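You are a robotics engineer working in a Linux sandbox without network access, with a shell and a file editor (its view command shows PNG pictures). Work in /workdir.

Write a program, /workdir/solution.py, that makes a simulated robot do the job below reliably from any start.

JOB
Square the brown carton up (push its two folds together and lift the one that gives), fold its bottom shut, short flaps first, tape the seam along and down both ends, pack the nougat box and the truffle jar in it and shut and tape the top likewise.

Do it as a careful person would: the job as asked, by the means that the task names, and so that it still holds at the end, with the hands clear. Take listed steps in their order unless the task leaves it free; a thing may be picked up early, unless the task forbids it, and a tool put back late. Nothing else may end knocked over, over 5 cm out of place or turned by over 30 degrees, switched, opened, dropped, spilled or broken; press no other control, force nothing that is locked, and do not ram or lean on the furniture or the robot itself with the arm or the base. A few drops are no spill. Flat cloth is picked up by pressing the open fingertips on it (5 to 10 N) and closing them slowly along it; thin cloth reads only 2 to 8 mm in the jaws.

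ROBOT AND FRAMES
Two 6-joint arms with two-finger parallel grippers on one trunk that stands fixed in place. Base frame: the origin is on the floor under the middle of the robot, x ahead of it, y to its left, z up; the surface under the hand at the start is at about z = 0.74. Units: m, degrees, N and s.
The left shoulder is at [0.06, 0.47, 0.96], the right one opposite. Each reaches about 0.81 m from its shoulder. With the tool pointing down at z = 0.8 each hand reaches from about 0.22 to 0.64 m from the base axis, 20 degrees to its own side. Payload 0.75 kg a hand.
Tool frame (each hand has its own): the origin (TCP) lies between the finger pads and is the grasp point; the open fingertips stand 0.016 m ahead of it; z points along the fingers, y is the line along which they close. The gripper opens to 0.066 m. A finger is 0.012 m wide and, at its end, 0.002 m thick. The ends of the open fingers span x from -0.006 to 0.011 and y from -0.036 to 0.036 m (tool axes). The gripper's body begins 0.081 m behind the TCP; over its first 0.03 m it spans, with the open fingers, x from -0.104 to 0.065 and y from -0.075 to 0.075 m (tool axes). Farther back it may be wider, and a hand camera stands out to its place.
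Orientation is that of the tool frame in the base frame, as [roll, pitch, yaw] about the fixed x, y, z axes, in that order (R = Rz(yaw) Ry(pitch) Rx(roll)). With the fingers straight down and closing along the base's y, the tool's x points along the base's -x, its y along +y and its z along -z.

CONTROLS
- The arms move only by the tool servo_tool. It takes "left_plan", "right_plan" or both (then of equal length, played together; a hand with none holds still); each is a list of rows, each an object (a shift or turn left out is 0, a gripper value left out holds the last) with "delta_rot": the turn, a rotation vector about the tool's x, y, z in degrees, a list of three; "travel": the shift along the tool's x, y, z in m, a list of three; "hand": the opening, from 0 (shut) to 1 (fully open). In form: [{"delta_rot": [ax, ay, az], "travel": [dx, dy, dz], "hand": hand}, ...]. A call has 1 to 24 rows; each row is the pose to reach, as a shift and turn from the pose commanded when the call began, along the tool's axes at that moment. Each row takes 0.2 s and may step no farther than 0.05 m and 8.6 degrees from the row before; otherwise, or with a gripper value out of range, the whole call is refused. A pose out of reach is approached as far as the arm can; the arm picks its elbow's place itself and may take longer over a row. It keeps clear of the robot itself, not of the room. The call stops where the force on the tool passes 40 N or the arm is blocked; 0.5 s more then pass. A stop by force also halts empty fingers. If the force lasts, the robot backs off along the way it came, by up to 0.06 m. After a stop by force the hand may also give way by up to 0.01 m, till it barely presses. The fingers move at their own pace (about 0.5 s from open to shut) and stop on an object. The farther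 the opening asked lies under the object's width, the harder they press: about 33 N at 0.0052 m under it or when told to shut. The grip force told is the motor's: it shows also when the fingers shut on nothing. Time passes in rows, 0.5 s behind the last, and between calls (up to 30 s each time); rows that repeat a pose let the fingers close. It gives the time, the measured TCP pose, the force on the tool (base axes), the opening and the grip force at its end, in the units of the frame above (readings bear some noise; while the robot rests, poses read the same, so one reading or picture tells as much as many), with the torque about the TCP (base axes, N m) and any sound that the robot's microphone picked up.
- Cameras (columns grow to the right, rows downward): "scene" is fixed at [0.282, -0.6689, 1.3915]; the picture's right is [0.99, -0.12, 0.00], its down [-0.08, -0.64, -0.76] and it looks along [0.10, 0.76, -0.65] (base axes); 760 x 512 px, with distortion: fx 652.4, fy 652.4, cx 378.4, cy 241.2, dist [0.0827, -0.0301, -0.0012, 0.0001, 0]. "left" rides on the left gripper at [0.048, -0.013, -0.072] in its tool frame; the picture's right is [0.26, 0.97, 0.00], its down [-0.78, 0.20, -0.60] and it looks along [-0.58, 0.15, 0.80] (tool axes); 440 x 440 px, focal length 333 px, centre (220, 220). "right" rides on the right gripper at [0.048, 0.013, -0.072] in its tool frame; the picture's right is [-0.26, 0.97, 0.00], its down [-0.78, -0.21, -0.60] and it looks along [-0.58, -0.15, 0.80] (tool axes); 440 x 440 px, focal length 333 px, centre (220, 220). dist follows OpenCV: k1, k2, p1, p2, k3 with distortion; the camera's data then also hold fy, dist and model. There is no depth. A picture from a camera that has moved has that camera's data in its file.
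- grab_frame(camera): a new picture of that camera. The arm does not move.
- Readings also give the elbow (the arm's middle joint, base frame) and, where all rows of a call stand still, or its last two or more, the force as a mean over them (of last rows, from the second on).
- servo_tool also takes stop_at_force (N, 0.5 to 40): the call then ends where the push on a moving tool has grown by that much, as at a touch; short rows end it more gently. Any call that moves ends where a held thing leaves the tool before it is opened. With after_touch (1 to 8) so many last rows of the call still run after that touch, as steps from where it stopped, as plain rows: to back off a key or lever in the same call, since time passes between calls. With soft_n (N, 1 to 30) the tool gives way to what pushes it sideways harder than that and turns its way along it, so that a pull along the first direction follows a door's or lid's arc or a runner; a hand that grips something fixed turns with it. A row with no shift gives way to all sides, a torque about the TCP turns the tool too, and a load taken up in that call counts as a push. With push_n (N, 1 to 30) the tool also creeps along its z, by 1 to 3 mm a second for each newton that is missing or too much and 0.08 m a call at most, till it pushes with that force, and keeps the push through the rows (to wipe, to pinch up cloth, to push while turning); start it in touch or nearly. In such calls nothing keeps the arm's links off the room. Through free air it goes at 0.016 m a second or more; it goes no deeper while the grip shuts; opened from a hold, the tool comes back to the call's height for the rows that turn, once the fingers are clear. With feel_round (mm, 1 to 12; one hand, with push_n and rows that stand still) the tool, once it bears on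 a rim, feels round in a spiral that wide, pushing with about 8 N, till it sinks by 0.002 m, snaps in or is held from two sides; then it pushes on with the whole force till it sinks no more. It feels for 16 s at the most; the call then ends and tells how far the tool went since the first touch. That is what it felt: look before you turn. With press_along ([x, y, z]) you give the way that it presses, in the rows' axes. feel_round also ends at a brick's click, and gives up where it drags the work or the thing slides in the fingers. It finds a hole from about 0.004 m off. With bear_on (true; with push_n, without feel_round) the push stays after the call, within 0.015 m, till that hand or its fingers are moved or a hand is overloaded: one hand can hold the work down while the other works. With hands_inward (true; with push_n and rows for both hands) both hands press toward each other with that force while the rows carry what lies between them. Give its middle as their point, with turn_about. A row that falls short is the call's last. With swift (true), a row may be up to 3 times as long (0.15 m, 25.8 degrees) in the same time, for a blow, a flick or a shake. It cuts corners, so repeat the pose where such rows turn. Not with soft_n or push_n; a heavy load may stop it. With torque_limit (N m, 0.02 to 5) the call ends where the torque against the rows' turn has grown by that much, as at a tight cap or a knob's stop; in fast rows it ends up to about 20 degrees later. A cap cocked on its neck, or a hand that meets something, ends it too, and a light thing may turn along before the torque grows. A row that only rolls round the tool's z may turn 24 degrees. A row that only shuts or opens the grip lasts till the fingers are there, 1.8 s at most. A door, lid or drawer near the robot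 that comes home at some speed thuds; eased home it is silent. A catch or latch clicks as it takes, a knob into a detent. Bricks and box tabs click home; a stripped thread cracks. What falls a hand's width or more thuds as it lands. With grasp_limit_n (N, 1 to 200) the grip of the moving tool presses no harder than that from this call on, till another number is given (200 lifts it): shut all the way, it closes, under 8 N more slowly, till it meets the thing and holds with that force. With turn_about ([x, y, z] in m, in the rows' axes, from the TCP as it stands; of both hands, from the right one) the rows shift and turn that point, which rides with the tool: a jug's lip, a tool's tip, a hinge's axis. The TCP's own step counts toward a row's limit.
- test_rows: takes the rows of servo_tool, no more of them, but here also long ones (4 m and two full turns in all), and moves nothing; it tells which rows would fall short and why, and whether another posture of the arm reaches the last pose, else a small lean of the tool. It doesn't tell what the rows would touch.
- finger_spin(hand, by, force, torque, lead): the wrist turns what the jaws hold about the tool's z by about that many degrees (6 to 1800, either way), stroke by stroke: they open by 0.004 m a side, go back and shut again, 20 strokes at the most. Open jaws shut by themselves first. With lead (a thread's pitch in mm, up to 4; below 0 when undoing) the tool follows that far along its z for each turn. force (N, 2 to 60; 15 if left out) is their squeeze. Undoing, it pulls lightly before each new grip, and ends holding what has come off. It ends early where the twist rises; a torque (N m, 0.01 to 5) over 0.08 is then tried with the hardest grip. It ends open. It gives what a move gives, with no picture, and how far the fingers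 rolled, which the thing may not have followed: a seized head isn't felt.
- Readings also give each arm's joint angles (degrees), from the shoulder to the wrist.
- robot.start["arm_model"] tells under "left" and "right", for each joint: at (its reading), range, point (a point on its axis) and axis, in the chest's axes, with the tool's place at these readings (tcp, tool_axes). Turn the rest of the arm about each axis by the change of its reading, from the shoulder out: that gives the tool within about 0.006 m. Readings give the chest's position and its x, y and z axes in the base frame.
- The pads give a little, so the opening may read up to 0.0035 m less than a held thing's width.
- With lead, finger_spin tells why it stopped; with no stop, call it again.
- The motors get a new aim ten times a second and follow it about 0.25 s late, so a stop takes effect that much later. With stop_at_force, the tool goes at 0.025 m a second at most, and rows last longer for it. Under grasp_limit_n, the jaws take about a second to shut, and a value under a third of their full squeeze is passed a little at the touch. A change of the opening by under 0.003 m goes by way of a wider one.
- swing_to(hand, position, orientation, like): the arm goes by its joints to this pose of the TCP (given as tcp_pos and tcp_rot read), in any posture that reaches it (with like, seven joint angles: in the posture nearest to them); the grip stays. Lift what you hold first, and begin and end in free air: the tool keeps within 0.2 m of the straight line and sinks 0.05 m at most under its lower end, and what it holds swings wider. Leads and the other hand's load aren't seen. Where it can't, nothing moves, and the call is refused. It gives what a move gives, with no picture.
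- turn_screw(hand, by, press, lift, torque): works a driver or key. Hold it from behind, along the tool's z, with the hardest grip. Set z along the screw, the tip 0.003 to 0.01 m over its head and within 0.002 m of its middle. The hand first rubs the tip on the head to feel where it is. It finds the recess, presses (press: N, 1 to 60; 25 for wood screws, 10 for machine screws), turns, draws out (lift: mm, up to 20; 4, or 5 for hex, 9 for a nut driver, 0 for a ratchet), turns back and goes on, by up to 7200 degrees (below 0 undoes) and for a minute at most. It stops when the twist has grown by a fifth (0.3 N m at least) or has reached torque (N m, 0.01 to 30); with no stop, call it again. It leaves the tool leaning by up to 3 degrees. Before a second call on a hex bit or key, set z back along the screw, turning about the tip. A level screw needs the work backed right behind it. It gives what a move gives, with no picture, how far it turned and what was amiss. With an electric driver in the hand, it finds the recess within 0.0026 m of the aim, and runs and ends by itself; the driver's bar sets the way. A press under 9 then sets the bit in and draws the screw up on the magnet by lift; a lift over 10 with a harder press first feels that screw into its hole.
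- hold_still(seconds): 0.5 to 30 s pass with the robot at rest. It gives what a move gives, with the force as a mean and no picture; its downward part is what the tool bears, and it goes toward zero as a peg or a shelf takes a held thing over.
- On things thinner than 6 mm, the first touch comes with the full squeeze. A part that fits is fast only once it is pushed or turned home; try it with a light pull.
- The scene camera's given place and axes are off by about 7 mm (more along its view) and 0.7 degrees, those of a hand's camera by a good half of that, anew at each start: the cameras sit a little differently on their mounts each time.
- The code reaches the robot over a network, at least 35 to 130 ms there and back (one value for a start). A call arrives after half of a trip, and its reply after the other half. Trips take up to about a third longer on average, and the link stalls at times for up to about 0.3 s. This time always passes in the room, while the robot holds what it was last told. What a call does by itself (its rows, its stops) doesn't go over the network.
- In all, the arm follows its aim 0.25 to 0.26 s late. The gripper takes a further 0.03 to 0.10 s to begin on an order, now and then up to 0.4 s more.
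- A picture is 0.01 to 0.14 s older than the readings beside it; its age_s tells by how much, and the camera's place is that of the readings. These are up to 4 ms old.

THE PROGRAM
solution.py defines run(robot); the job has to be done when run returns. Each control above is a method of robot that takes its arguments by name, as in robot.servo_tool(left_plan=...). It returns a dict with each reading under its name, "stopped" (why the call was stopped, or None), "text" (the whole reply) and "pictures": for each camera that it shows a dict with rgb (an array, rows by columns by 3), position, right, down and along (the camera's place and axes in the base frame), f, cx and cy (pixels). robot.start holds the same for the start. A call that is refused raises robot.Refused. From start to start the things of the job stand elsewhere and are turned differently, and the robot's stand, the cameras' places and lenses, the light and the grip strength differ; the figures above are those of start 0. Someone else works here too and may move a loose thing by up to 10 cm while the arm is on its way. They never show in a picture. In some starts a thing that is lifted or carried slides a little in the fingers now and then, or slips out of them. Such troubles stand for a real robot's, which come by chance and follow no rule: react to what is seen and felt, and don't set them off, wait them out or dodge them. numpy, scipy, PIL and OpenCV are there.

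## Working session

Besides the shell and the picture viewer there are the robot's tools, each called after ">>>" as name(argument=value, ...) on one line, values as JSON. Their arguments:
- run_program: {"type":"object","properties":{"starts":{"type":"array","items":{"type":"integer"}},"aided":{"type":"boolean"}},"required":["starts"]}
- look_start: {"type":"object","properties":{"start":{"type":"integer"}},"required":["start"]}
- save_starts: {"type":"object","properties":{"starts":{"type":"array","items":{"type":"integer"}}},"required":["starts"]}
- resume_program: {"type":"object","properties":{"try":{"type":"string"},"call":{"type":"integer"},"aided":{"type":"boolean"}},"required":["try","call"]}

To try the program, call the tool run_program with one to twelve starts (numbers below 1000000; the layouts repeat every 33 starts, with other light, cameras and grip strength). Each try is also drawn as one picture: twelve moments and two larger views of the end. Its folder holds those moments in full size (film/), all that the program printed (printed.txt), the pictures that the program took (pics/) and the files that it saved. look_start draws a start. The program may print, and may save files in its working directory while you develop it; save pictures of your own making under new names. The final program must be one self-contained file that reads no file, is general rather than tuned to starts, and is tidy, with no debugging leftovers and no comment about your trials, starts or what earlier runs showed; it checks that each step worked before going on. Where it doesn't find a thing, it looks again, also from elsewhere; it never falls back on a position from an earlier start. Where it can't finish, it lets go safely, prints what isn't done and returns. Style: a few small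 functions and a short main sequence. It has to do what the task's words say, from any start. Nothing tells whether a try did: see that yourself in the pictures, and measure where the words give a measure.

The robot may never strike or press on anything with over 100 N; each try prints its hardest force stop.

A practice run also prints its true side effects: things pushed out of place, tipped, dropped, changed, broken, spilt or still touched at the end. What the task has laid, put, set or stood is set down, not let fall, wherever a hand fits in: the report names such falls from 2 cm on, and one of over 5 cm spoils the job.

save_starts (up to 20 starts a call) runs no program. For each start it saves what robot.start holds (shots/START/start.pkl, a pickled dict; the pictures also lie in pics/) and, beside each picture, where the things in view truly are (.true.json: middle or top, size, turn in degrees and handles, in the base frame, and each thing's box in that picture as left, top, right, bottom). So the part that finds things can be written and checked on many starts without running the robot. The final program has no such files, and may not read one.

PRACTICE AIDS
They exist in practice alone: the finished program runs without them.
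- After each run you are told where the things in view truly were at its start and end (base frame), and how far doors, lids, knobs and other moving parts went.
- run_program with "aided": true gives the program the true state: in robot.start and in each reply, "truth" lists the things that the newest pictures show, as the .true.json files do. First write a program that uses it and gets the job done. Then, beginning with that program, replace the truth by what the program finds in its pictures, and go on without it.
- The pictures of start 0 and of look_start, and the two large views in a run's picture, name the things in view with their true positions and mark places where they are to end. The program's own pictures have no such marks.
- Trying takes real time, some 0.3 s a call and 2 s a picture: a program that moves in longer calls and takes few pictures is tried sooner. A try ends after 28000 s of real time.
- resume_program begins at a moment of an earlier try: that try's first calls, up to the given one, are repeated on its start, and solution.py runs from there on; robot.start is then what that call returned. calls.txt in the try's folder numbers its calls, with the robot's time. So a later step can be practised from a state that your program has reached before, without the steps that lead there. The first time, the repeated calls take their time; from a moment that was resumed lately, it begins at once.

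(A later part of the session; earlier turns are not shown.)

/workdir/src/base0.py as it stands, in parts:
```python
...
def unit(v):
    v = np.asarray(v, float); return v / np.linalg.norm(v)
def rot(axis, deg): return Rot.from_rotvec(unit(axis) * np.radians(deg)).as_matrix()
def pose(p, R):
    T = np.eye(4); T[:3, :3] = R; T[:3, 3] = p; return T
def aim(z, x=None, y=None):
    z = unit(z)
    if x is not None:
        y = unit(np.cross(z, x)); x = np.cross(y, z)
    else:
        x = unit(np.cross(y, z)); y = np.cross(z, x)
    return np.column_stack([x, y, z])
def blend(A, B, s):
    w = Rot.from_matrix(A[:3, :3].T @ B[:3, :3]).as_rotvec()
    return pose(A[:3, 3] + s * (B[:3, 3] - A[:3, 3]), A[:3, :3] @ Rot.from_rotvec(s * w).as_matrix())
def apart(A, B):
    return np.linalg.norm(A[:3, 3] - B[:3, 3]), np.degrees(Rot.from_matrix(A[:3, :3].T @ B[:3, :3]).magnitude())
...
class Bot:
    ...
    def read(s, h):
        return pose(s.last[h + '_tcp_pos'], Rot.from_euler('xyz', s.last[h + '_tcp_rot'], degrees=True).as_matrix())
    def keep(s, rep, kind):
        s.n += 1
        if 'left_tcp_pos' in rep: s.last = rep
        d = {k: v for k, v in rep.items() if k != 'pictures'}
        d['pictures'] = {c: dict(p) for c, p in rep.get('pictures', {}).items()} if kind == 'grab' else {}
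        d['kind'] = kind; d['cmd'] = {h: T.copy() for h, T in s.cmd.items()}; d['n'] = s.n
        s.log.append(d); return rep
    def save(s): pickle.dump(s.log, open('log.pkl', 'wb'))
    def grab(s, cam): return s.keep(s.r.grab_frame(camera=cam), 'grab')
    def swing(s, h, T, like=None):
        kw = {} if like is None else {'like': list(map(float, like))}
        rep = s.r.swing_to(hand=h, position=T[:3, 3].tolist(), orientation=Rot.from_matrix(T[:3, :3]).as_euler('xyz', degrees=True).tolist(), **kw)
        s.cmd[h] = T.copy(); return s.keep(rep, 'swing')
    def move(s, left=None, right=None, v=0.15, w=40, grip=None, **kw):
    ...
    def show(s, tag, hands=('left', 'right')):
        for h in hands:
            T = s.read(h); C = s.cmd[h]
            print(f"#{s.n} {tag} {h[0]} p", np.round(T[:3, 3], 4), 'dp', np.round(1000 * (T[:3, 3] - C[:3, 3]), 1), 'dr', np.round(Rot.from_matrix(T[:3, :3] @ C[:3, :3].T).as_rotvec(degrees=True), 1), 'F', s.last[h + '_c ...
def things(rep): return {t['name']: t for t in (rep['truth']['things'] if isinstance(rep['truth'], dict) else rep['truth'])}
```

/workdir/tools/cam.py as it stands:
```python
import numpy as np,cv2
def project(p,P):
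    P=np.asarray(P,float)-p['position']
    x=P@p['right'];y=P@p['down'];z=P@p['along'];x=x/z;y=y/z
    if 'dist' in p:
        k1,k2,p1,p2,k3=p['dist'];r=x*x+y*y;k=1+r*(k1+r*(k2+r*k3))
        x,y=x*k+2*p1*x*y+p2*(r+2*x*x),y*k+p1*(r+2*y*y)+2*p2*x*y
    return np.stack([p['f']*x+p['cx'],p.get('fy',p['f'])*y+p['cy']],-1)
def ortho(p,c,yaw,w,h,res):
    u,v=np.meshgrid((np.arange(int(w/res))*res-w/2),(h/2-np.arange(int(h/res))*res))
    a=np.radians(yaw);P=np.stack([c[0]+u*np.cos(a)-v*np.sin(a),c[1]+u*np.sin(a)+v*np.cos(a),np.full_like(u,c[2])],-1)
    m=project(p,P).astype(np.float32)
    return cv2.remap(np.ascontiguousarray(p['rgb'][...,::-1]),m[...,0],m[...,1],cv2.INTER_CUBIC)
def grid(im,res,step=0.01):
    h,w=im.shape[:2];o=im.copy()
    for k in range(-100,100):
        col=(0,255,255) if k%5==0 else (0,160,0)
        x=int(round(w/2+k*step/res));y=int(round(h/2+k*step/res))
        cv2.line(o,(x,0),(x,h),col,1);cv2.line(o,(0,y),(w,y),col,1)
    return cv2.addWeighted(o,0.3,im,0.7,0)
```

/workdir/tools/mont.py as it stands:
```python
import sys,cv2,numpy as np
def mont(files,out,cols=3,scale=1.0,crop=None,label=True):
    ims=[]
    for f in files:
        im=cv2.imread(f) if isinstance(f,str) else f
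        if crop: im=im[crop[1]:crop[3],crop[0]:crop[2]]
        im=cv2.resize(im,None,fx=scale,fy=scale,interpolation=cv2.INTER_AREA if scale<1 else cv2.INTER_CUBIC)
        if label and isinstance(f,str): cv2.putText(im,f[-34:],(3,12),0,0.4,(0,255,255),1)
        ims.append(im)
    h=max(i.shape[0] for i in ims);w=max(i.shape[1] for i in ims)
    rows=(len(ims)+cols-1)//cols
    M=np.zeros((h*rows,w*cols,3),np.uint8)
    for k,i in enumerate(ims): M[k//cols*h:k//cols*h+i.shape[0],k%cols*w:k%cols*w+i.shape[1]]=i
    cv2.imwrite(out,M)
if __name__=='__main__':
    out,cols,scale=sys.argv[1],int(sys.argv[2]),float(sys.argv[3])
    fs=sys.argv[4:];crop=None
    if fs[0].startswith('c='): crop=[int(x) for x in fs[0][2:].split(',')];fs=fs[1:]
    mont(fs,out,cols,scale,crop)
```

View /workdir/view/a.jpg

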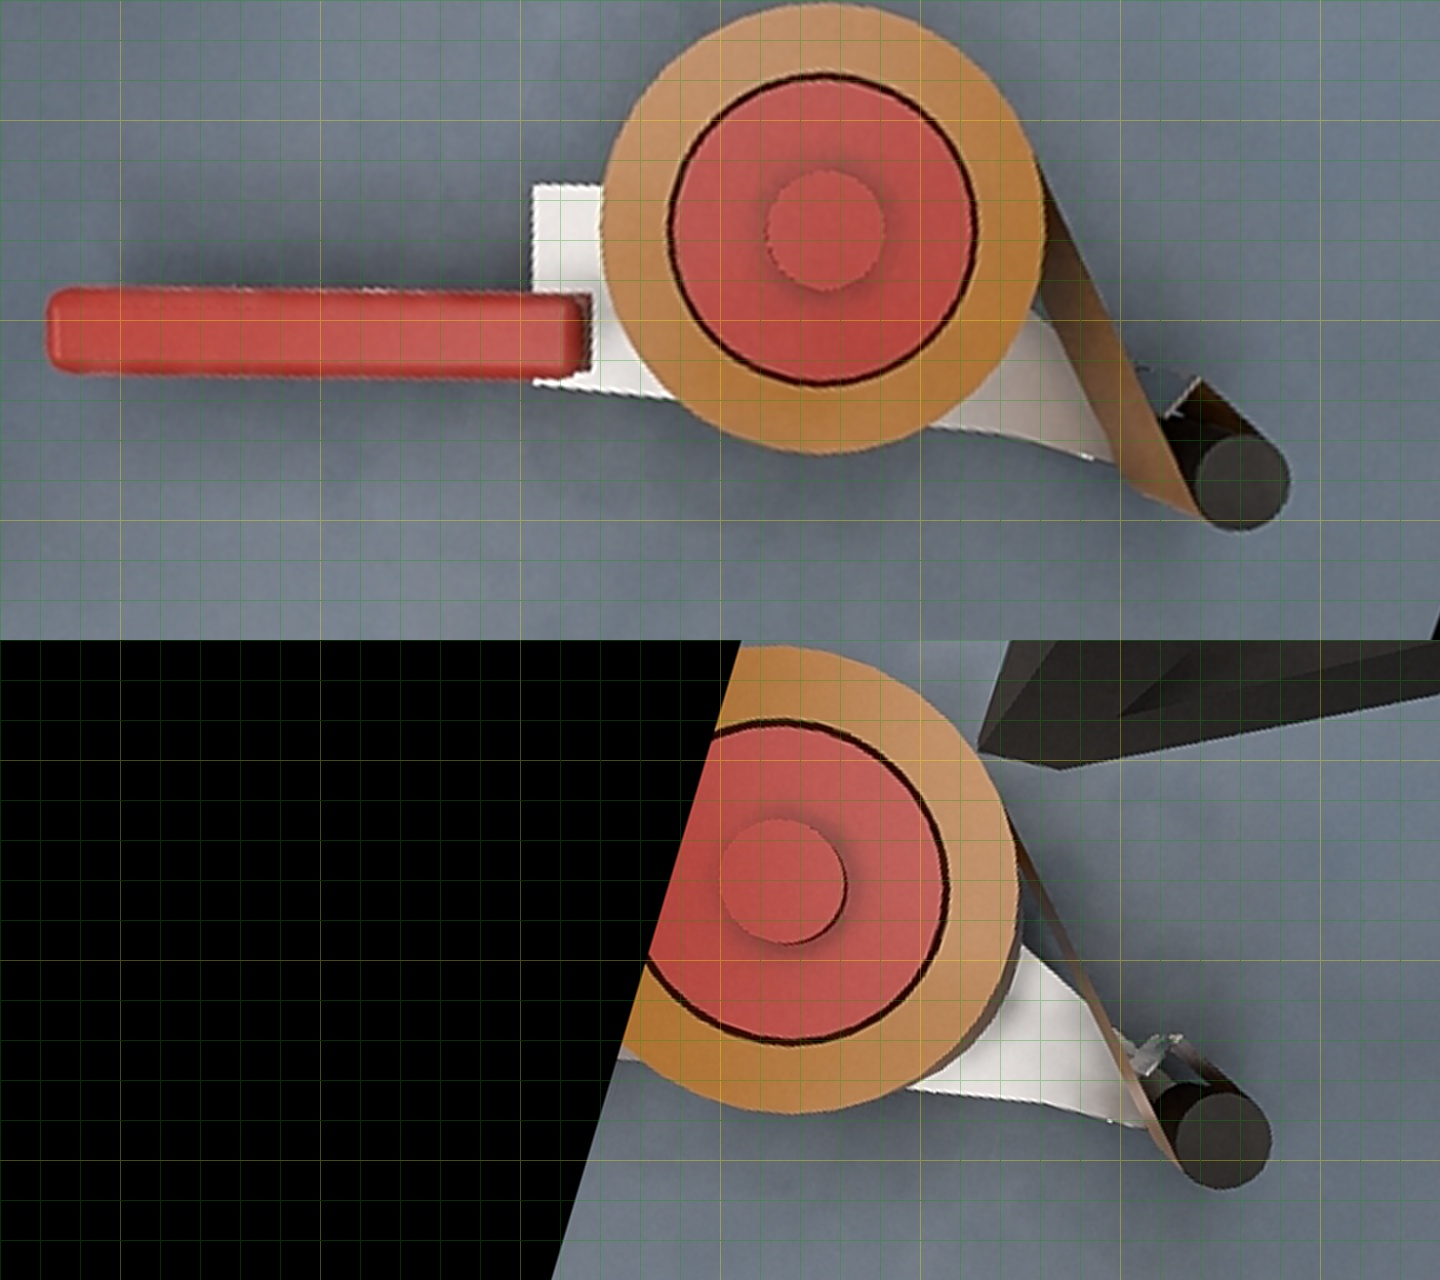

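```bash
cd /workdir; cat >> src/base0.py <<'E'
SH = {'left': np.array([0.06, 0.47, 0.96]), 'right': np.array([0.06, -0.47, 0.96])}
SG = {'left': np.array([-1, 1, 1, -1, 1, -1.]), 'right': np.ones(6)}
LIM = np.array([[-175, 175], [-104, 70], [2, 178], [-175, 175], [-105, 126], [-175, 175.]])
def chain(h, q):
    q = np.asarray(q) * SG[h]
    R0 = rot(Z, q[0]); R1 = R0 @ rot(Y, q[1]); R2 = R1 @ rot(Y, q[2]); R3 = R2 @ rot(Z, q[3]); R4 = R3 @ rot(Y, q[4]); R5 = R4 @ rot(Z, q[5])
    e = SH[h] + R1 @ [0.06, 0, 0.3]; w = e + 0.3 * R2[:, 2]
    pts = np.array([SH[h], SH[h], e, w, w, w]); ax = np.array([Z, R0[:, 1], R0[:, 1], R2[:, 2], R3[:, 1], R4[:, 2]]) * SG[h][:, None]
    return pose(w + 0.1997 * R5[:, 2], R5), pts, ax
def fk(h, q): return chain(h, q)[0]
def iks(h, T):
    w = T[:3, 3] - 0.1997 * T[:3, 2] - SH[h]; d = np.linalg.norm(w); a = np.hypot(0.06, 0.3)
    if d > a + 0.3 - 1e-4 or d < 0.1: return []
    q0 = np.degrees(np.arctan2(w[1], w[0])); t = np.degrees(np.arctan2(np.hypot(w[0], w[1]), w[2]))
    up = t - np.degrees(np.arccos((a * a + d * d - .09) / (2 * a * d))); fo = t + np.degrees(np.arccos((.09 + d * d - a * a) / (.6 * d)))
    q1 = up - np.degrees(np.arctan2(.06, .3)); M = (rot(Z, q0) @ rot(Y, fo)).T @ T[:3, :3]
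    out = []
    for s in (1, -1):
        wr = np.degrees([np.arctan2(s * M[1, 2], s * M[0, 2]), s * np.arccos(np.clip(M[2, 2], -1, 1)), np.arctan2(s * M[2, 1], -s * M[2, 0])])
        out.append(np.r_[q0, q1, fo - q1, wr] * SG[h])
    return out
def margin(q): return min((q - LIM[:, 0]).min(), (LIM[:, 1] - q).min())
def q6(rep, h): return np.delete(np.array(rep[h + '_joint angles']), 2)
def q7(q): return np.insert(q, 2, 0)
def ik(h, T, near, m=2):
    c = [q for q in iks(h, T) if margin(q) > m]
    return min(c, key=lambda q: np.abs(q - near).sum()) if c else None
CAMP = {'left': np.array([0.048, -0.013, -0.072]), 'right': np.array([0.048, 0.013, -0.072])}
CAMA = {'left': unit([-0.58, 0.15, 0.80]), 'right': unit([-0.58, -0.15, 0.80])}
E
cat > exp/e2.py <<'E'
def run(robot):
    b = Bot(robot); rng = np.random.default_rng(1)
    try:
        T = things(robot.start); c = (np.array(T['brown carton left wall']['pivot']) + T['brown carton right wall']['pivot']) / 2
        park = {h: pose([0.3, 0.5 * s, 1.02], aim(-Z, -X)) for h, s in (('left', 1), ('right', -1))}
        b.move(**park); b.grab('scene')
        for h, sg in (('left', 1), ('right', -1)):
            n = 0
            while n < 22:
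                R = Rot.random(random_state=rng).as_matrix(); al = R @ CAMA[h]
                if al[2] > -0.62: continue
                p = c - R @ (CAMP[h] + 0.42 * unit(CAMA[h] + [0.15, 0, 0.1]))
                if p[2] < 0.95 or p[0] > 0.48 or p[0] < 0.15: continue
                q = ik(h, pose(p, R), np.array([30, 0, 90, 0, 60, 0]), 8)
                if q is None or abs(q[3]) > 130 or abs(q[4]) < 15: continue
                try: b.swing(h, pose(p, R), q7(q))
                except robot.Refused as e:
                    print('ref', str(e)[:80]); continue
                b.grab(h); n += 1
            b.swing(h, park[h], q7([0, 0, 90, 0, 90, 0]))
    finally:
        b.save()
E
cat src/base0.py exp/e2.py > solution.py; python3 - <<'E'
exec(open('/workdir/src/base0.py').read())
L=pickle.load(open('/workdir/runs/004_start2/log.pkl','rb'))
for l in L:
    if l['kind']=='move':
        for h in ('right','left')[:1+(l['n']==1)]:
            T=fk(h,q6(l,h));print(np.round(1000*(T[:3,3]-l[h+'_tcp_pos']),1),np.round(ik(h,T,q6(l,h),-1)-q6(l,h),2))
print([t for t in L[2]['truth']][:3])
E
```

```text
[0.3 0.2 0.2] [-0.  0.  0. -0.  0. -0.]
[-0.1 -0.3 -0.4] [ 0.  0. -0.  0.  0.  0.]
[ 0.3 -0.1 -0.5] [-0. -0. -0. -0.  0. -0.]
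[ 0.1  0.1 -0.1] [ 0.  0. -0. -0. -0. -0.]
[ 0.2 -0.1 -0.5] [ 0.  0. -0. -0. -0.  0.]
[0.5 0.1 0.3] [ 0. -0.  0.  0. -0.  0.]
[ 0.5  0.1 -0.4] [ 0.  0. -0.  0.  0.  0.]
[ 0.3  0.2 -0.1] [-0. -0.  0. -0.  0.  0.]
[ 0.3 -0.4 -0.1] [ 0.  0.  0.  0. -0.  0.]
[ 0.2 -0.3  0.1] [-0. -0.  0. -0.  0. -0.]
[{'name': 'brown carton', 'centre': [0.373, 0.005, 0.742], 'size': [0.2, 0.101, 0.004], 'yaw': -12.0, 'tilt': 0, 'foot_top_z': [0.74, 0.743]}, {'name': 'nougat box', 'centre': [0.422, 0.269, 0.757], 'size': [0.13, 0.05, 0.034], 'yaw': 134.0, 'tilt': 0, 'foot_top_z': [0.74, 0.774]}, {'name': 'brown carton inside', 'top': [0.364, -0.039, 0.813], 'size': [0.188, 0.128], 'yaw': -12.0}]
```

>>> run_program(starts=[14,26,27], aided=true)

```text
start 14: the program crashed; ended at 0 s after 0 calls; force stops 0; side effects: none; picture: runs/005_start14/film.png
truly, at the start (base frame, m): brown carton middle [0.455, 0.02, 0.742], turned -90.0 degrees; nougat box middle [0.456, 0.289, 0.757], turned 119.0 degrees; brown carton inside top [0.41, 0.02, 0.813], turned -90.0 degrees; truffle jar middle [0.421, -0.276, 0.776], turned -121.0 degrees; brown carton back bottom flap middle [0.369, -0.12, 0.751], turned to 0.0 degrees (shut 90.0, open 0.0); brown carton back wall middle [0.455, -0.12, 0.751], turned to 178.0 degrees (shut 90.0, open 0.0); brown carton left bottom flap middle [0.373, 0.05, 0.748], turned to 0.0 degrees (shut 90.0, open 0.0); brown carton left wall middle [0.455, 0.05, 0.748], turned to 2.0 degrees (shut 90.0, open 0.0); brown carton front bottom flap middle [0.369, 0.02, 0.742], turned to 0.0 degrees (shut 90.0, open 0.0); brown carton back top flap middle [0.541, -0.12, 0.751], turned to 0.0 degrees (shut 90.0, open 0.0); brown carton left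 top flap middle [0.537, 0.05, 0.748], turned to 0.0 degrees (shut 90.0, open 0.0); brown carton front top flap middle [0.541, 0.02, 0.742], turned to 0.0 degrees (shut 90.0, open 0.0); red tape gun middle [0.489, -0.416, 0.769], turned 10.0 degrees
truly, at the end (base frame, m): brown carton middle [0.455, 0.02, 0.742], turned -90.0 degrees; nougat box middle [0.456, 0.289, 0.757], turned 119.0 degrees; brown carton inside top [0.41, 0.02, 0.813], turned -90.0 degrees; truffle jar middle [0.421, -0.276, 0.776], turned -121.0 degrees; brown carton back bottom flap middle [0.369, -0.12, 0.751], turned to 0.0 degrees (shut 90.0, open 0.0); brown carton back wall middle [0.455, -0.12, 0.751], turned to 178.0 degrees (shut 90.0, open 0.0); brown carton left bottom flap middle [0.373, 0.05, 0.748], turned to 0.0 degrees (shut 90.0, open 0.0); brown carton left wall middle [0.455, 0.05, 0.748], turned to 2.0 degrees (shut 90.0, open 0.0); brown carton front bottom flap middle [0.369, 0.02, 0.742], turned to 0.0 degrees (shut 90.0, open 0.0); brown carton back top flap middle [0.541, -0.12, 0.751], turned to 0.0 degrees (shut 90.0, open 0.0); brown carton left top flap middle [0.537, 0.05, 0.748], turned to 0.0 degrees (shut 90.0, open 0.0); brown carton front top flap middle [0.541, 0.02, 0.742], turned to 0.0 degrees (shut 90.0, open 0.0); red tape gun middle [0.489, -0.416, 0.769], turned 10.0 degrees
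truly, parts that move: brown carton back bottom flap turns from 90 (shut) to 0 (open) degrees: 0 at the start, 0 to 0 on the way, 0 at the end; brown carton back wall turns from 90 (shut) to 0 (open) degrees: 178 at the start, 178 to 178 on the way, 178 at the end; brown carton left bottom flap turns from 90 (shut) to 0 (open) degrees: 0 at the start, 0 to 0 on the way, 0 at the end; brown carton left wall turns from 90 (shut) to 0 (open) degrees: 2 at the start, 2 to 2 on the way, 2 at the end; brown carton front bottom flap turns from 90 (shut) to 0 (open) degrees: 0 at the start, 0 to 0 on the way, 0 at the end; brown carton back top flap turns from 90 (shut) to 0 (open) degrees: 0 at the start, 0 to 0 on the way, 0 at the end; brown carton left top flap turns from 90 (shut) to 0 (open) degrees: 0 at the start, 0 to 0 on the way, 0 at the end; brown carton front top flap turns from 90 (shut) to 0 (open) degrees: 0 at the start, 0 to 0 on the way, 0 at the end
Traceback (most recent call last):
  File "solution.py", line 107, in run
    T = things(robot.start); c = (np.array(T['brown carton left wall']['pivot']) + T['brown carton right wall']['pivot']) / 2
                                                                                   ~^^^^^^^^^^^^^^^^^^^^^^^^^^^
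KeyError: 'brown carton right wall'

start 26: the program ran to its end; ended at 115 s after 92 calls; force stops 0; side effects: none; picture: runs/005_start26/film.png
truly, at the start (base frame, m): brown carton middle [0.455, 0.02, 0.742], turned -90.0 degrees; nougat box middle [0.508, 0.251, 0.757], turned -147.0 degrees; brown carton inside top [0.41, 0.02, 0.813], turned -90.0 degrees; truffle jar middle [0.363, -0.264, 0.776], turned -54.0 degrees; brown carton back bottom flap middle [0.369, -0.12, 0.751], turned to 0.0 degrees (shut 90.0, open 0.0); brown carton left bottom flap middle [0.373, 0.05, 0.748], turned to 0.0 degrees (shut 90.0, open 0.0); brown carton front bottom flap middle [0.369, 0.02, 0.742], turned to 0.0 degrees (shut 90.0, open 0.0); brown carton left wall middle [0.455, 0.05, 0.748], turned to 2.0 degrees (shut 90.0, open 0.0); brown carton back wall middle [0.455, -0.12, 0.751], turned to 178.0 degrees (shut 90.0, open 0.0); brown carton right wall middle [0.455, -0.15, 0.744], turned to 2.0 degrees (shut 90.0, open 0.0); brown carton left top flap middle [0.537, 0.05, 0.748], turned to 0.0 degrees (shut 90.0, open 0.0); brown carton back top flap middle [0.541, -0.12, 0.751], turned to 0.0 degrees (shut 90.0, open 0.0); brown carton right top flap middle [0.537, -0.15, 0.744], turned to -0.0 degrees (shut 90.0, open 0.0); brown carton front top flap middle [0.541, 0.02, 0.742], turned to 0.0 degrees (shut 90.0, open 0.0); red tape gun middle [0.489, -0.416, 0.769], turned 10.0 degrees
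truly, at the end (base frame, m): nougat box middle [0.508, 0.251, 0.757], turned -147.0 degrees; brown carton inside top [0.41, 0.02, 0.813], turned -90.0 degrees; truffle jar middle [0.363, -0.264, 0.776], turned -54.0 degrees; red tape gun middle [0.489, -0.416, 0.769], turned 10.0 degrees
truly, parts that move: brown carton back bottom flap turns from 90 (shut) to 0 (open) degrees: 0 at the start, 0 to 0 on the way, 0 at the end; brown carton left bottom flap turns from 90 (shut) to 0 (open) degrees: 0 at the start, 0 to 0 on the way, 0 at the end; brown carton front bottom flap turns from 90 (shut) to 0 (open) degrees: 0 at the start, 0 to 0 on the way, 0 at the end; brown carton left wall turns from 90 (shut) to 0 (open) degrees: 2 at the start, 2 to 2 on the way, 2 at the end; brown carton back wall turns from 90 (shut) to 0 (open) degrees: 178 at the start, 178 to 178 on the way, 178 at the end; brown carton right wall turns from 90 (shut) to 0 (open) degrees: 2 at the start, 2 to 2 on the way, 2 at the end; brown carton left top flap turns from 90 (shut) to 0 (open) degrees: 0 at the start, 0 to 0 on the way, 0 at the end; brown carton back top flap turns from 90 (shut) to 0 (open) degrees: 0 at the start, 0 to 0 on the way, 0 at the end

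start 27: the program crashed; ended at 0 s after 0 calls; force stops 0; side effects: none; picture: runs/005_start27/film.png
truly, at the start (base frame, m): brown carton middle [0.455, 0.02, 0.742], turned -90.0 degrees; nougat box middle [0.49, 0.179, 0.757], turned -26.0 degrees; brown carton inside top [0.41, 0.02, 0.813], turned -90.0 degrees; truffle jar middle [0.416, -0.271, 0.776], turned -48.0 degrees; brown carton left bottom flap middle [0.373, 0.05, 0.748], turned to 0.0 degrees (shut 90.0, open 0.0); brown carton front bottom flap middle [0.369, 0.02, 0.742], turned to 0.0 degrees (shut 90.0, open 0.0); brown carton left wall middle [0.455, 0.05, 0.748], turned to 2.0 degrees (shut 90.0, open 0.0); brown carton back bottom flap middle [0.369, -0.12, 0.751], turned to 0.0 degrees (shut 90.0, open 0.0); brown carton left top flap middle [0.537, 0.05, 0.748], turned to 0.0 degrees (shut 90.0, open 0.0); brown carton back wall middle [0.455, -0.12, 0.751], turned to 178.0 degrees (shut 90.0, open 0.0); brown carton front top flap middle [0.541, 0.02, 0.742], turned to 0.0 degrees (shut 90.0, open 0.0); brown carton back top flap middle [0.541, -0.12, 0.751], turned to 0.0 degrees (shut 90.0, open 0.0); red tape gun middle [0.489, -0.416, 0.769], turned 10.0 degrees
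truly, at the end (base frame, m): brown carton middle [0.455, 0.02, 0.742], turned -90.0 degrees; nougat box middle [0.49, 0.179, 0.757], turned -26.0 degrees; brown carton inside top [0.41, 0.02, 0.813], turned -90.0 degrees; truffle jar middle [0.416, -0.271, 0.776], turned -48.0 degrees; brown carton left bottom flap middle [0.373, 0.05, 0.748], turned to 0.0 degrees (shut 90.0, open 0.0); brown carton front bottom flap middle [0.369, 0.02, 0.742], turned to 0.0 degrees (shut 90.0, open 0.0); brown carton left wall middle [0.455, 0.05, 0.748], turned to 2.0 degrees (shut 90.0, open 0.0); brown carton back bottom flap middle [0.369, -0.12, 0.751], turned to 0.0 degrees (shut 90.0, open 0.0); brown carton left top flap middle [0.537, 0.05, 0.748], turned to 0.0 degrees (shut 90.0, open 0.0); brown carton back wall middle [0.455, -0.12, 0.751], turned to 178.0 degrees (shut 90.0, open 0.0); brown carton front top flap middle [0.541, 0.02, 0.742], turned to 0.0 degrees (shut 90.0, open 0.0); brown carton back top flap middle [0.541, -0.12, 0.751], turned to 0.0 degrees (shut 90.0, open 0.0); red tape gun middle [0.489, -0.416, 0.769], turned 10.0 degrees
truly, parts that move: brown carton left bottom flap turns from 90 (shut) to 0 (open) degrees: 0 at the start, 0 to 0 on the way, 0 at the end; brown carton front bottom flap turns from 90 (shut) to 0 (open) degrees: 0 at the start, 0 to 0 on the way, 0 at the end; brown carton left wall turns from 90 (shut) to 0 (open) degrees: 2 at the start, 2 to 2 on the way, 2 at the end; brown carton back bottom flap turns from 90 (shut) to 0 (open) degrees: 0 at the start, 0 to 0 on the way, 0 at the end; brown carton left top flap turns from 90 (shut) to 0 (open) degrees: 0 at the start, 0 to 0 on the way, 0 at the end; brown carton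 back wall turns from 90 (shut) to 0 (open) degrees: 178 at the start, 178 to 178 on the way, 178 at the end; brown carton front top flap turns from 90 (shut) to 0 (open) degrees: 0 at the start, 0 to 0 on the way, 0 at the end; brown carton back top flap turns from 90 (shut) to 0 (open) degrees: 0 at the start, 0 to 0 on the way, 0 at the end
Traceback (most recent call last):
  File "solution.py", line 107, in run
    T = things(robot.start); c = (np.array(T['brown carton left wall']['pivot']) + T['brown carton right wall']['pivot']) / 2
                                                                                   ~^^^^^^^^^^^^^^^^^^^^^^^^^^^
KeyError: 'brown carton right wall'
```

```bash
cd /workdir; cat runs/005_start26/printed.txt | head; python3 - <<'E'
import sys,pickle;sys.path.insert(0,'tools')
from cam import *;from mont import mont
L=pickle.load(open('runs/005_start26/log.pkl','rb'))
S=[l['pictures']['scene'] for l in L if 'scene' in l['pictures']]
P=[l['pictures'][h] for l in L for h in ('left','right') if h in l['pictures']]
a=grid(ortho(S[0],[0.455,-0.05,0.752],-90,0.40,0.30,0.0005),0.0005)
mont([p['rgb'][...,::-1] for p in P[::8]],'view/b.jpg',3,0.6)
b=cv2.imread('view/b.jpg')
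mont([a,b],'view/a.jpg',2,1)
E
```

```text
(no output)
```

View /workdir/view/a.jpg

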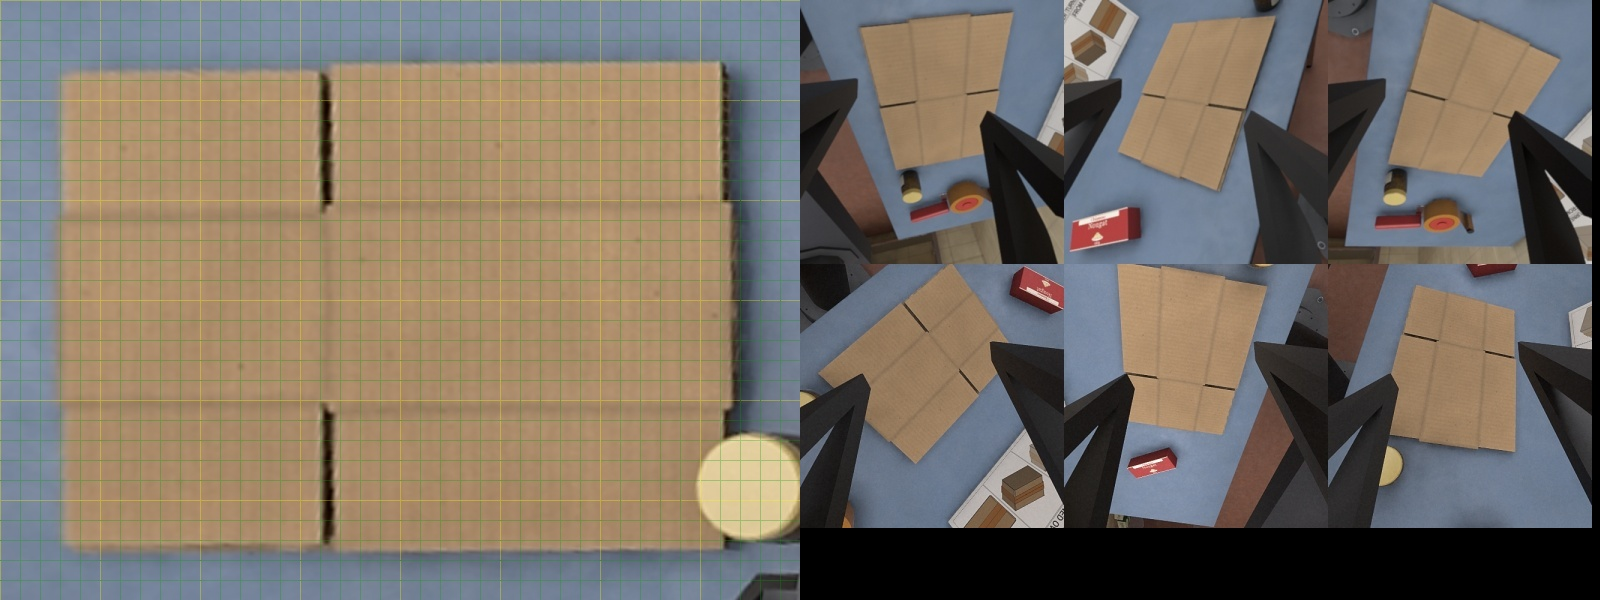

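```bash
cd /workdir; cat > tools/fit0.py <<'E'
import sys;sys.path.insert(0,'/workdir/tools')
exec(open('/workdir/src/base0.py').read())
from cam import *
from mont import mont
from scipy.optimize import least_squares
np.set_printoptions(precision=2,suppress=True,linewidth=200)
def panels(alpha, flaps=np.zeros((2,4))):
    d=0.14*np.array([np.cos(np.radians(alpha)),np.sin(np.radians(alpha)),0])
    C=np.array([-0.1*X-d/2,0.1*X-d/2,0.1*X+d/2,-0.1*X+d/2]);out=[]
    for i in range(4):
        a,b=C[i],C[(i+1)%4];e=unit(b-a);n=np.cross(e,Z);h=(0.0505,0.047)[i%2];m=(a+b)/2+0.0015*n;l=np.linalg.norm(b-a)/2
        out.append((m,e*l,Z*h,n*0.0015))
        for k,s in enumerate((1,-1)):
            f=np.radians(flaps[k][i]);dd=s*Z*np.cos(f)-n*np.sin(f);nn=n*np.cos(f)+s*Z*np.sin(f)
            out.append((m+s*h*Z+dd*0.0355,e*(l-0.003),dd*0.0355,nn*0.0015))
    return np.array(out)
def samples(n=10):
    t=(np.arange(n)+.5)/n*2-1;S=[];D=[]
    for w in (-1,1):
        for s in (-1,1):
            S+=[[1,x,s,w] for x in t];D+=[[0,1,0,0]]*n
            S+=[[1,s,x,w] for x in t];D+=[[0,0,1,0]]*n
    return np.array(S),np.array(D)
CORN=np.array([[1,a,b,c] for a in(-1,1) for b in(-1,1) for c in (-1,1)])
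def world(T,P):
    P=P@T[:3,:3].T;P[:,0]+=T[:3,3];return P
def silhouette(p,P):
    h,w=p['rgb'].shape[:2];M=np.zeros((h*4,w*4),np.uint8)
    for c in project(p,CORN@P): cv2.fillConvexPoly(M,cv2.convexHull(np.int32(np.round(c*4))),1)
    S,D=samples();pts=(S@P).reshape(-1,3);d=(D@P).reshape(-1,3)
    u=project(p,pts);t=project(p,pts+d*.01)-u;t/=np.linalg.norm(t,axis=1)[:,None];n=t[:,::-1]*[1,-1]
    ok=(u>8).all(1)&(u<[w-8,h-8]).all(1);pts,u,n=pts[ok],u[ok],n[ok]
    at=lambda v:M[np.int32(np.round(v[:,1]*4)),np.int32(np.round(v[:,0]*4))]
    a=(at(u+.45*n)==0)&(at(u+5*n)==0);b=(at(u-.45*n)==0)&(at(u-5*n)==0)
    n[b]*=-1;k=a^b
    return pts[k],u[k],n[k]
def moved(p,x,about):
    R=Rot.from_rotvec(x[:3]).as_matrix();q=dict(p)
    for k in('right','down','along'):q[k]=R@p[k]
    q['position']=about+R@(p['position']-about)+x[3:];return q
def fitcam(p,P,about):
    im=p['rgb'].astype(np.float32);br=im[...,0]-im[...,2];lum=im.mean(2)
    x=np.zeros(6)
    for rng in (35,25,15,8,5,3,3,3):
        q=moved(p,x,about);pts,u,n=silhouette(q,P)
        s=np.arange(-rng-3,rng+3.01,.5);m=np.float32(u[:,None]+s[None,:,None]*n[:,None])-.5
        B=cv2.remap(br,m[...,0],m[...,1],cv2.INTER_LINEAR,borderMode=cv2.BORDER_REPLICATE);Lm=cv2.remap(lum,m[...,0],m[...,1],cv2.INTER_LINEAR)
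        g=B[:,4:-8]-B[:,8:-4];g=g*((B[:,:-12]>25)&(B[:,12:]<-8)&(Lm[:,12:]>55))
        i=g.argmax(1);ok=g.max(1)>15;r=np.arange(len(i))
        W=np.stack([B[r,i+k] for k in range(13)],1);fr=(W-W[:,-1:])/(W[:,:1]-W[:,-1:]+1e-6)
        off=s[i]+(fr.sum(1)-.5)*.5
        tg=(u+off[:,None]*n)[ok];pts=pts[ok];n=n[ok]
        R=least_squares(lambda x:np.r_[((project(moved(p,x,about),pts)-tg)*n).sum(1),x[3:]*(rng>8)*2000],x,loss='cauchy',f_scale=rng/6,x_scale=[.01]*3+[.003]*3);x=R.x
    cov=np.linalg.inv(R.jac.T@R.jac)
    return x,np.median(np.abs(R.fun)),len(pts),(pts,tg,n),np.sqrt(np.diag(cov))
E
cat > exp/an1.py <<'E'
exec(open('/workdir/tools/fit0.py').read())
run=sys.argv[1]
L=pickle.load(open(run+'/log.pkl','rb'))
T=pose([0.455,-0.05,0.746],np.column_stack([-Y,Z,-X]));P=world(T,panels(2.4));out=[]
for l in L:
    if l['kind']!='grab': last=l;continue
    h,p=list(l['pictures'].items())[0]
    about=p['position'] if h=='scene' else np.array(last[h+'_tcp_pos'])
    x,res,n,obs,sd=fitcam(p,P,about)
    if h=='scene': print(np.degrees(x[:3]),x[3:]*1000,res,n);continue
    q=q6(last,h);_,pt,ax=chain(h,q);J=np.vstack([ax.T,np.cross(ax,about-pt).T])
    Rt=Rot.from_euler('xyz',last[h+'_tcp_rot'],degrees=True).as_matrix()
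    if len(sys.argv)>2: print(h[0],np.round(q).astype(int),np.round(np.degrees(x[:3]),1),np.round(np.degrees(Rt.T@x[:3]),1),np.round(x[3:]*1000).astype(int),f'{res:.2f}',n)
    out.append(dict(h=h,q=q,x=x,obs=obs,p={k:v for k,v in p.items() if k!='rgb'},last=last,sd=sd))
pickle.dump(out,open(run+'/fits.pkl','wb'))
E
python3 exp/an1.py runs/005_start26 v
```

```text
[-0.13  0.19 -0.25] [ 2.93 -2.81  0.14] 0.10595717501508725 107
l [ 48  12  86  -4  69 -62] [0.6 0.9 2.6] [ 1.   0.8 -2.5] [4 6 0] 0.11 98
l [35 13 89 45 59 59] [0.5 2.1 1.1] [-0.8  0.3 -2.3] [-8 -1  0] 0.17 144
l [ 39  50  18  29 113  29] [1.9 1.9 1.4] [-0.7  1.6 -2.4] [-1  7 -2] 0.22 107
l [ 57  -2 117  24  20  77] [0.1 2.2 1.3] [-0.9  0.1 -2.3] [-6 -1 -5] 0.09 95
l [14 27 93 74 73 46] [-0.7  2.5  0.1] [-0.5  1.2 -2.3] [-5  2  4] 0.18 84
l [ 59   6  99 -27  55 -68] [-0.1  0.5  2.9] [ 1.2  0.8 -2.6] [6 3 1] 0.20 93
l [  57   14   82  -20   50 -148] [-0.   1.   2.6] [ 1.2 -0.8 -2.3] [ 1 -4  1] 0.09 85
l [ 50  32  46  -9  95 -71] [1.  0.9 2.2] [ 1.5  0.7 -2. ] [8 1 1] 0.21 137
l [ 65  -5 135  42 -16  99] [-0.9  2.2  0.6] [-0.8 -0.  -2.3] [-6 -4 -5] 0.19 178
l [ 55   4 101 -14  56 -50] [0.2 0.9 2.8] [ 0.8  1.  -2.6] [5 6 0] 0.11 113
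l [ 37   0 116  58  44  20] [-0.3  2.4  0.2] [-0.2  1.4 -1.9] [-7  1 -2] 0.12 93
l [ 62   4 102   6  40  75] [0.4 2.  1.8] [-1.   0.5 -2.4] [-4  5 -6] 0.09 74
l [ 84  46  42 -48 106 -50] [-0.8 -1.1  2.5] [ 0.7  1.1 -2.5] [4 3 3] 0.12 82
l [  54   14   83  -20   54 -120] [0.1 0.8 2.7] [ 1.5 -0.3 -2.3] [ 4 -2  2] 0.08 130
l [36 32 54 25 97 -8] [1.3 1.8 1.6] [ 0.3  1.3 -2.4] [ 0  8 -1] 0.16 86
l [11 31 95 73 82 12] [-0.5  2.6 -0.2] [ 0.   1.5 -2.2] [-5  4  2] 0.18 89
l [ 57  16  80  -8  77 -28] [0.8 0.8 2.6] [ 0.6  1.3 -2.5] [4 7 0] 0.15 134
l [ 40  31  52  26  70 120] [0.7 2.  1.4] [-0.9 -0.7 -2.3] [-5 -4  1] 0.12 74
l [64 35 45  2 91 55] [0.8 1.1 2.3] [-0.8  0.8 -2.4] [-3  8 -2] 0.10 76
l [ 59   2 107 -38  40 -90] [-0.3  0.9  2.9] [ 1.6  0.2 -2.6] [ 6 -1  4] 0.17 106
l [70 49 21 -7 98 82] [0.5 0.8 2.4] [-1.   0.2 -2.3] [-4  7 -3] 0.10 73
l [58 26 62  9 76 62] [0.9 1.5 2.1] [-1.   0.7 -2.4] [-4  6 -3] 0.09 71
r [  43   36   38  -11  102 -106] [-1.2  0.5 -0.3] [-1.3  0.2  0. ] [ 2 -1  2] 0.14 91
r [ 90  48  55 -50 113 -24] [-0.3 -0.5 -0.9] [-0.2  0.9  0.5] [-4 -1  2] 0.09 86
r [26 19 75 38 83 46] [-0.5  0.4  0.5] [ 0.7  0.3 -0. ] [0 3 3] 0.12 102
r [ 73  13  89 -21  82  18] [-0.7 -0.1 -0.6] [0.5 0.7 0.3] [-3  2  1] 0.11 83
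r [ 61  -5 112 -33  60 -57] [-0.9 -0.3 -0.6] [-0.4  1.  -0. ] [ 0 -2  1] 0.19 106
r [ 71  11  89 -16  78  34] [-0.6 -0.2 -0.2] [ 0.6  0.3 -0. ] [-2  1  0] 0.11 74
r [ 28   4  99  26  75 -16] [-0.6  0.5  0.5] [ 0.1  0.9 -0.1] [-3  0  2] 0.13 98
r [ 69 -17 142 -93  32 -83] [ 0.3 -1.2 -0.6] [-1.   0.9 -0.1] [ 4 -1  4] 0.33 131
r [ 14 -10 135  73  28 130] [0.  0.1 0.6] [ 0.3 -0.4 -0.3] [2 1 1] 0.15 81
r [  26    6   95    8   61 -115] [-1.   0.3 -0. ] [-0.9  0.4 -0.1] [-1 -2  1] 0.10 66
r [ 40  22  62  -5  95 -73] [-1.2  0.9  0.2] [-1.3  0.7 -0.4] [2 0 2] 0.17 122
r [ 46  18  69 -13  86 -86] [-1.3  0.7 -0.1] [-1.4  0.5 -0.3] [2 0 3] 0.20 121
r [ 23 -17 148  95  41   4] [ 0.6 -0.4  1.1] [-0.   1.1 -0.6] [-1  3  5] 0.13 96
r [  2   6 125  79  47 111] [ 0.1 -0.   0.5] [ 0.4 -0.3 -0.3] [3 0 2] 0.12 75
r [  3  12 111  73  69  52] [0.4 0.1 0.6] [ 0.6  0.5 -0.2] [2 0 3] 0.11 89
r [ 72  12  92 -32  84 -25] [-0.7 -0.3 -0.8] [-0.1  1.   0.4] [-2 -2  1] 0.10 99
r [ 25  18  77  22  93 -30] [-0.7  0.9  0.2] [-0.3  1.1  0.3] [-2 -1  2] 0.11 83
r [ 91  35  77 -51 102 -23] [-0.3 -0.6 -0.8] [-0.2  1.   0.5] [-3 -1  2] 0.13 88
r [ 12   5 110  64  64  45] [0.2 0.2 0.7] [ 0.5  0.5 -0.2] [1 2 4] 0.13 96
r [38 12 80 14 88 -7] [-0.7  0.5  0.1] [0.2 0.8 0.1] [-3  1  2] 0.15 184
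r [ 12  -4 126  63  63  -2] [0.3 0.3 0.9] [ 0.   1.  -0.2] [-1  2  4] 0.10 100
r [ 89  27  85 -63  86 -90] [ 0.  -1.  -0.7] [-0.9  0.7  0.5] [-1 -3  4] 0.11 75
```

```bash
cd /workdir; cat > exp/an2.py <<'E'
exec(open('/workdir/tools/fit0.py').read())
def grav(h,q):
    T,pt,ax=chain(h,q);e,w=pt[2],pt[3]
    ms=[(0.8,SH[h]+.7*(e-SH[h]),2),(0.75,e+.6*(w-e),3),(0.9,w+0.075*T[:3,2],5),(0.12,w+0.08*T[:3,2]-0.07*T[:3,0],6)]
    return np.array([sum(m*9.81*ax[j]@np.cross(c-pt[j],-Z) for m,c,k in ms if j<k) for j in range(6)])
for run in sys.argv[1:]:
  F=pickle.load(open(run+'/fits.pkl','rb'))
  for h in('left','right'):
    D=[f for f in F if f['h']==h]
    for f in D:
        T,pt,ax=chain(h,f['q']);f['R']=T[:3,:3];f['c']=np.array(f['last'][h+'_tcp_pos']);f['J']=np.vstack([ax.T,np.cross(ax,f['c']-pt).T]);f['g']=grav(h,f['q'])
    for name,use in(('off',(0,0)),('+flex',(1,0)),('+lash',(0,1)),('both',(1,1))):
        def tw(f,v):
            dq=np.radians(v[6:12]+use[0]*v[12:18]*f['g']+use[1]*v[18:24]*np.tanh(f['g']/0.05))
            w=f['R']@np.radians(v[:3]);return f['J']@dq+np.r_[w,f['R']@v[3:6]/1000+np.cross(w,f['c']-f['p']['position'])]
        def res(v):
            o=[]
            for f in D:
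                p=moved(f['p'],tw(f,v),f['c']);p['f']=p['f']*(1+v[24]/100)
                o.append(((project(p,f['obs'][0])-f['obs'][1])*f['obs'][2]).sum(1))
            return np.concatenate(o+[v*0.02])
        R=least_squares(res,np.zeros(25),loss='soft_l1',f_scale=.3);v=R.x
        e=np.array([f['x']-tw(f,v) for f in D])
        print(h,name,f'{np.median(np.abs(R.fun)):.2f}',np.degrees(e[:,:3].std(0)),e[:,3:].std(0)*1000)
        if name in('off','both'):print('   mount',v[:6],'off',v[6:12],'\n   flex',v[12:18],'lash',v[18:24],'f',v[24:])
E
python3 exp/an2.py runs/005_start26
```

```text
left off 0.40 [0.21 0.17 0.16] [0.92 1.45 0.89]
   mount [  0.08   0.28 -36.32  -3.36 -26.8   -2.46] off [ -0.26   0.21  -0.27   0.15   1.19 -34.14] 
   flex [-0.  0.  0.  0.  0.  0.] lash [0. 0. 0. 0. 0. 0.] f [0.82]
left +flex 0.35 [0.22 0.15 0.18] [1.01 1.5  0.92]
left +lash 0.37 [0.21 0.16 0.17] [0.97 1.49 0.96]
left both 0.34 [0.21 0.15 0.17] [1.01 1.5  0.9 ]
   mount [  0.08   0.2  -44.27  -5.99 -33.32  -0.92] off [ -0.2    0.33  -0.07   0.08   1.18 -42.01] 
   flex [-0.   -0.03 -0.07 -0.31  0.11 -8.16] lash [ 0.    0.33 -0.07  0.03  0.03  0.36] f [0.01]
right off 0.29 [0.13 0.25 0.16] [1.77 1.13 0.61]
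   mount [ -0.2    0.25 -15.1    3.29 -10.6    0.13] off [ 0.06  0.22 -0.51 -0.34  0.79 15.28] 
   flex [0. 0. 0. 0. 0. 0.] lash [0. 0. 0. 0. 0. 0.] f [-0.19]
right +flex 0.27 [0.12 0.26 0.16] [1.77 1.15 0.55]
right +lash 0.29 [0.14 0.24 0.15] [1.56 1.13 0.62]
right both 0.26 [0.13 0.26 0.16] [1.77 1.16 0.56]
   mount [ -0.21   0.23 -26.75   5.95 -20.45   0.3 ] off [ 0.05  0.28 -0.36 -0.37  0.88 26.94] 
   flex [-0.   -0.03  0.01  0.11  0.36 10.57] lash [-0.    0.28 -0.36 -0.   -0.08 -0.69] f [-0.34]
```

```bash
cd /workdir; cat >> src/base0.py <<'E'
import builtins
_out = open('out.txt', 'w') if __name__ != '__main__' else None
def say(*a): builtins.print(*a, file=_out, flush=True)
if _out: print = say
def state(b, tag=''):
    T = things(b.log[-1]); o = []
    for n, t in T.items():
        if 'now' in t:
            w = n.split()[2:]
            if w[-1] == 'wall':
                if not any(x[0] == 'a' for x in o): o.append('a=%d' % (180 - t['now'] if w[0] == 'back' else t['now']))
            elif abs(t['now']) > 1: o.append('%s%s=%d' % (w[1][0].upper(), w[0][0], t['now']))
    c = T.get('brown carton'); g = T.get('red tape gun')
    print(f"#{b.n} t={b.last['t']:.0f}", tag, ' '.join(sorted(o)), c and (c['centre'], c['yaw'], c['tilt']), b.last.get('sound', ''))
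def check(b, h, path):
    q = q6(b.last, h); A = b.cmd[h]
    for B in ([path] if isinstance(path, np.ndarray) else path):
        d, a = apart(A, B)
        for s in np.linspace(0, 1, 2 + int(max(d / .02, a / 4)))[1:]:
            n = ik(h, blend(A, B, s), q, 0.5)
            if n is None or np.abs(n - q).max() > 40: raise RuntimeError(f'unreachable {h} {np.round(blend(A, B, s)[:3, 3], 3)} {np.round(q)} {np.round(iks(h, blend(A, B, s)))}')
            q = n
        A = B
_mv = Bot.move
def _move(s, left=None, right=None, **kw):
    for h, p in (('left', left), ('right', right)):
        if p is not None: check(s, h, p)
    return _mv(s, left, right, **kw)
Bot.move = _move
def go(b, h, T):
    try: b.move(**{h: T})
    except RuntimeError: b.swing(h, T, q7(ik(h, T, np.array([0, 0, 90, 0, 60, 0]))))
def sh(T, d):
    return pose(T[:3, 3] + d, T[:3, :3])
def tip(p, R, off=(0, 0, 0.016)): return pose(np.asarray(p) - R @ off, R)
DOWN = aim(-Z, -X)
E
cat > exp/e3.py <<'E'
def run(robot):
    b = Bot(robot)
    try:
        T = things(robot.start)
        j = np.array(T['truffle jar']['centre']); j[2] = 0.80
        n = np.array(T['nougat box']['centre']); n[2] = 0.764; Rn = rot(Z, (T['nougat box']['yaw'] + 90) % 180 - 90) @ DOWN
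        b.move(left=[pose(n + .12 * Z, Rn), pose(n, Rn)], right=[pose(j + .1 * Z, DOWN), pose(j, DOWN)])
        b.move(grip={'left': 0, 'right': 0}, grasp_limit_n=15); b.show('grip')
        j2 = np.array([0.33, -0.55, 0.80]); n2 = np.array([0.45, 0.5, 0.764])
        b.move(left=[pose(n + .1 * Z, Rn), pose(n2 + .1 * Z, DOWN), pose(n2, DOWN)], right=[pose(j + .1 * Z, DOWN), pose(j2 + .1 * Z, DOWN), pose(j2, DOWN)])
        b.move(grip={'left': 1, 'right': 1}, grasp_limit_n=200)
        b.move(left=pose(n2 + .2 * Z, DOWN), right=pose(j2 + .15 * Z, DOWN))
        RL = aim([0, -1, -1], -X); RR = aim([0, 1, -1], -X); g = 0.028
        b.move(grip={'left': 0, 'right': g / .066})
        L = lambda y, z: tip([0.455, y, z], RL)
        low = np.array([0, g / 2 * -np.sign(RR[2, 1]), 0.016])
        Rp = lambda y, z, R=RR: tip([0.455, y, z], R, low)
        go(b, 'left', L(0.135, 0.85)); go(b, 'right', Rp(-0.235, 0.85))
        for z in (0.755, 0.75, 0.746, 0.743, 0.74, 0.737, 0.734, 0.731, 0.738):
            b.move(left=L(0.135, z), right=Rp(-0.235, z)); b.show('z%.3f' % z)
        b.grab('scene'); b.grab('left'); b.grab('right')
        b.move(left=L(0.122, 0.738), right=Rp(-0.215, 0.74), v=0.03); b.show('in'); state(b)
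        for a in (6, 12, 20, 30, 45, 60, 75, 90, 60, 30, 10, 45, 90, 100, 60, 30):
            path = []
            for aa in np.linspace(a0 if a != 6 else 5, a, 6)[1:]:
                r = np.radians(aa); P = np.array([-0.08 - 0.14 * np.cos(r), 0.743 + 0.14 * np.sin(r)]); s = max(r, np.pi / 4)
                F = P + 0.012 * np.array([np.cos(s), -np.sin(s)]) + 0.003 * np.array([-np.sin(s), -np.cos(s)])
                path.append(Rp(*F))
            a0 = a
            b.move(right=path, v=0.05); state(b, f'cmd {a}')
            if a in (20, 90, 10): b.grab('scene'); state(b, 'pic')
        b.grab('scene'); state(b); b.keep(robot.hold_still(seconds=20), 'h'); b.grab('scene'); state(b)
    finally:
        b.save()
E
cat src/base0.py exp/e3.py > solution.py
```

```text
(no output)
```

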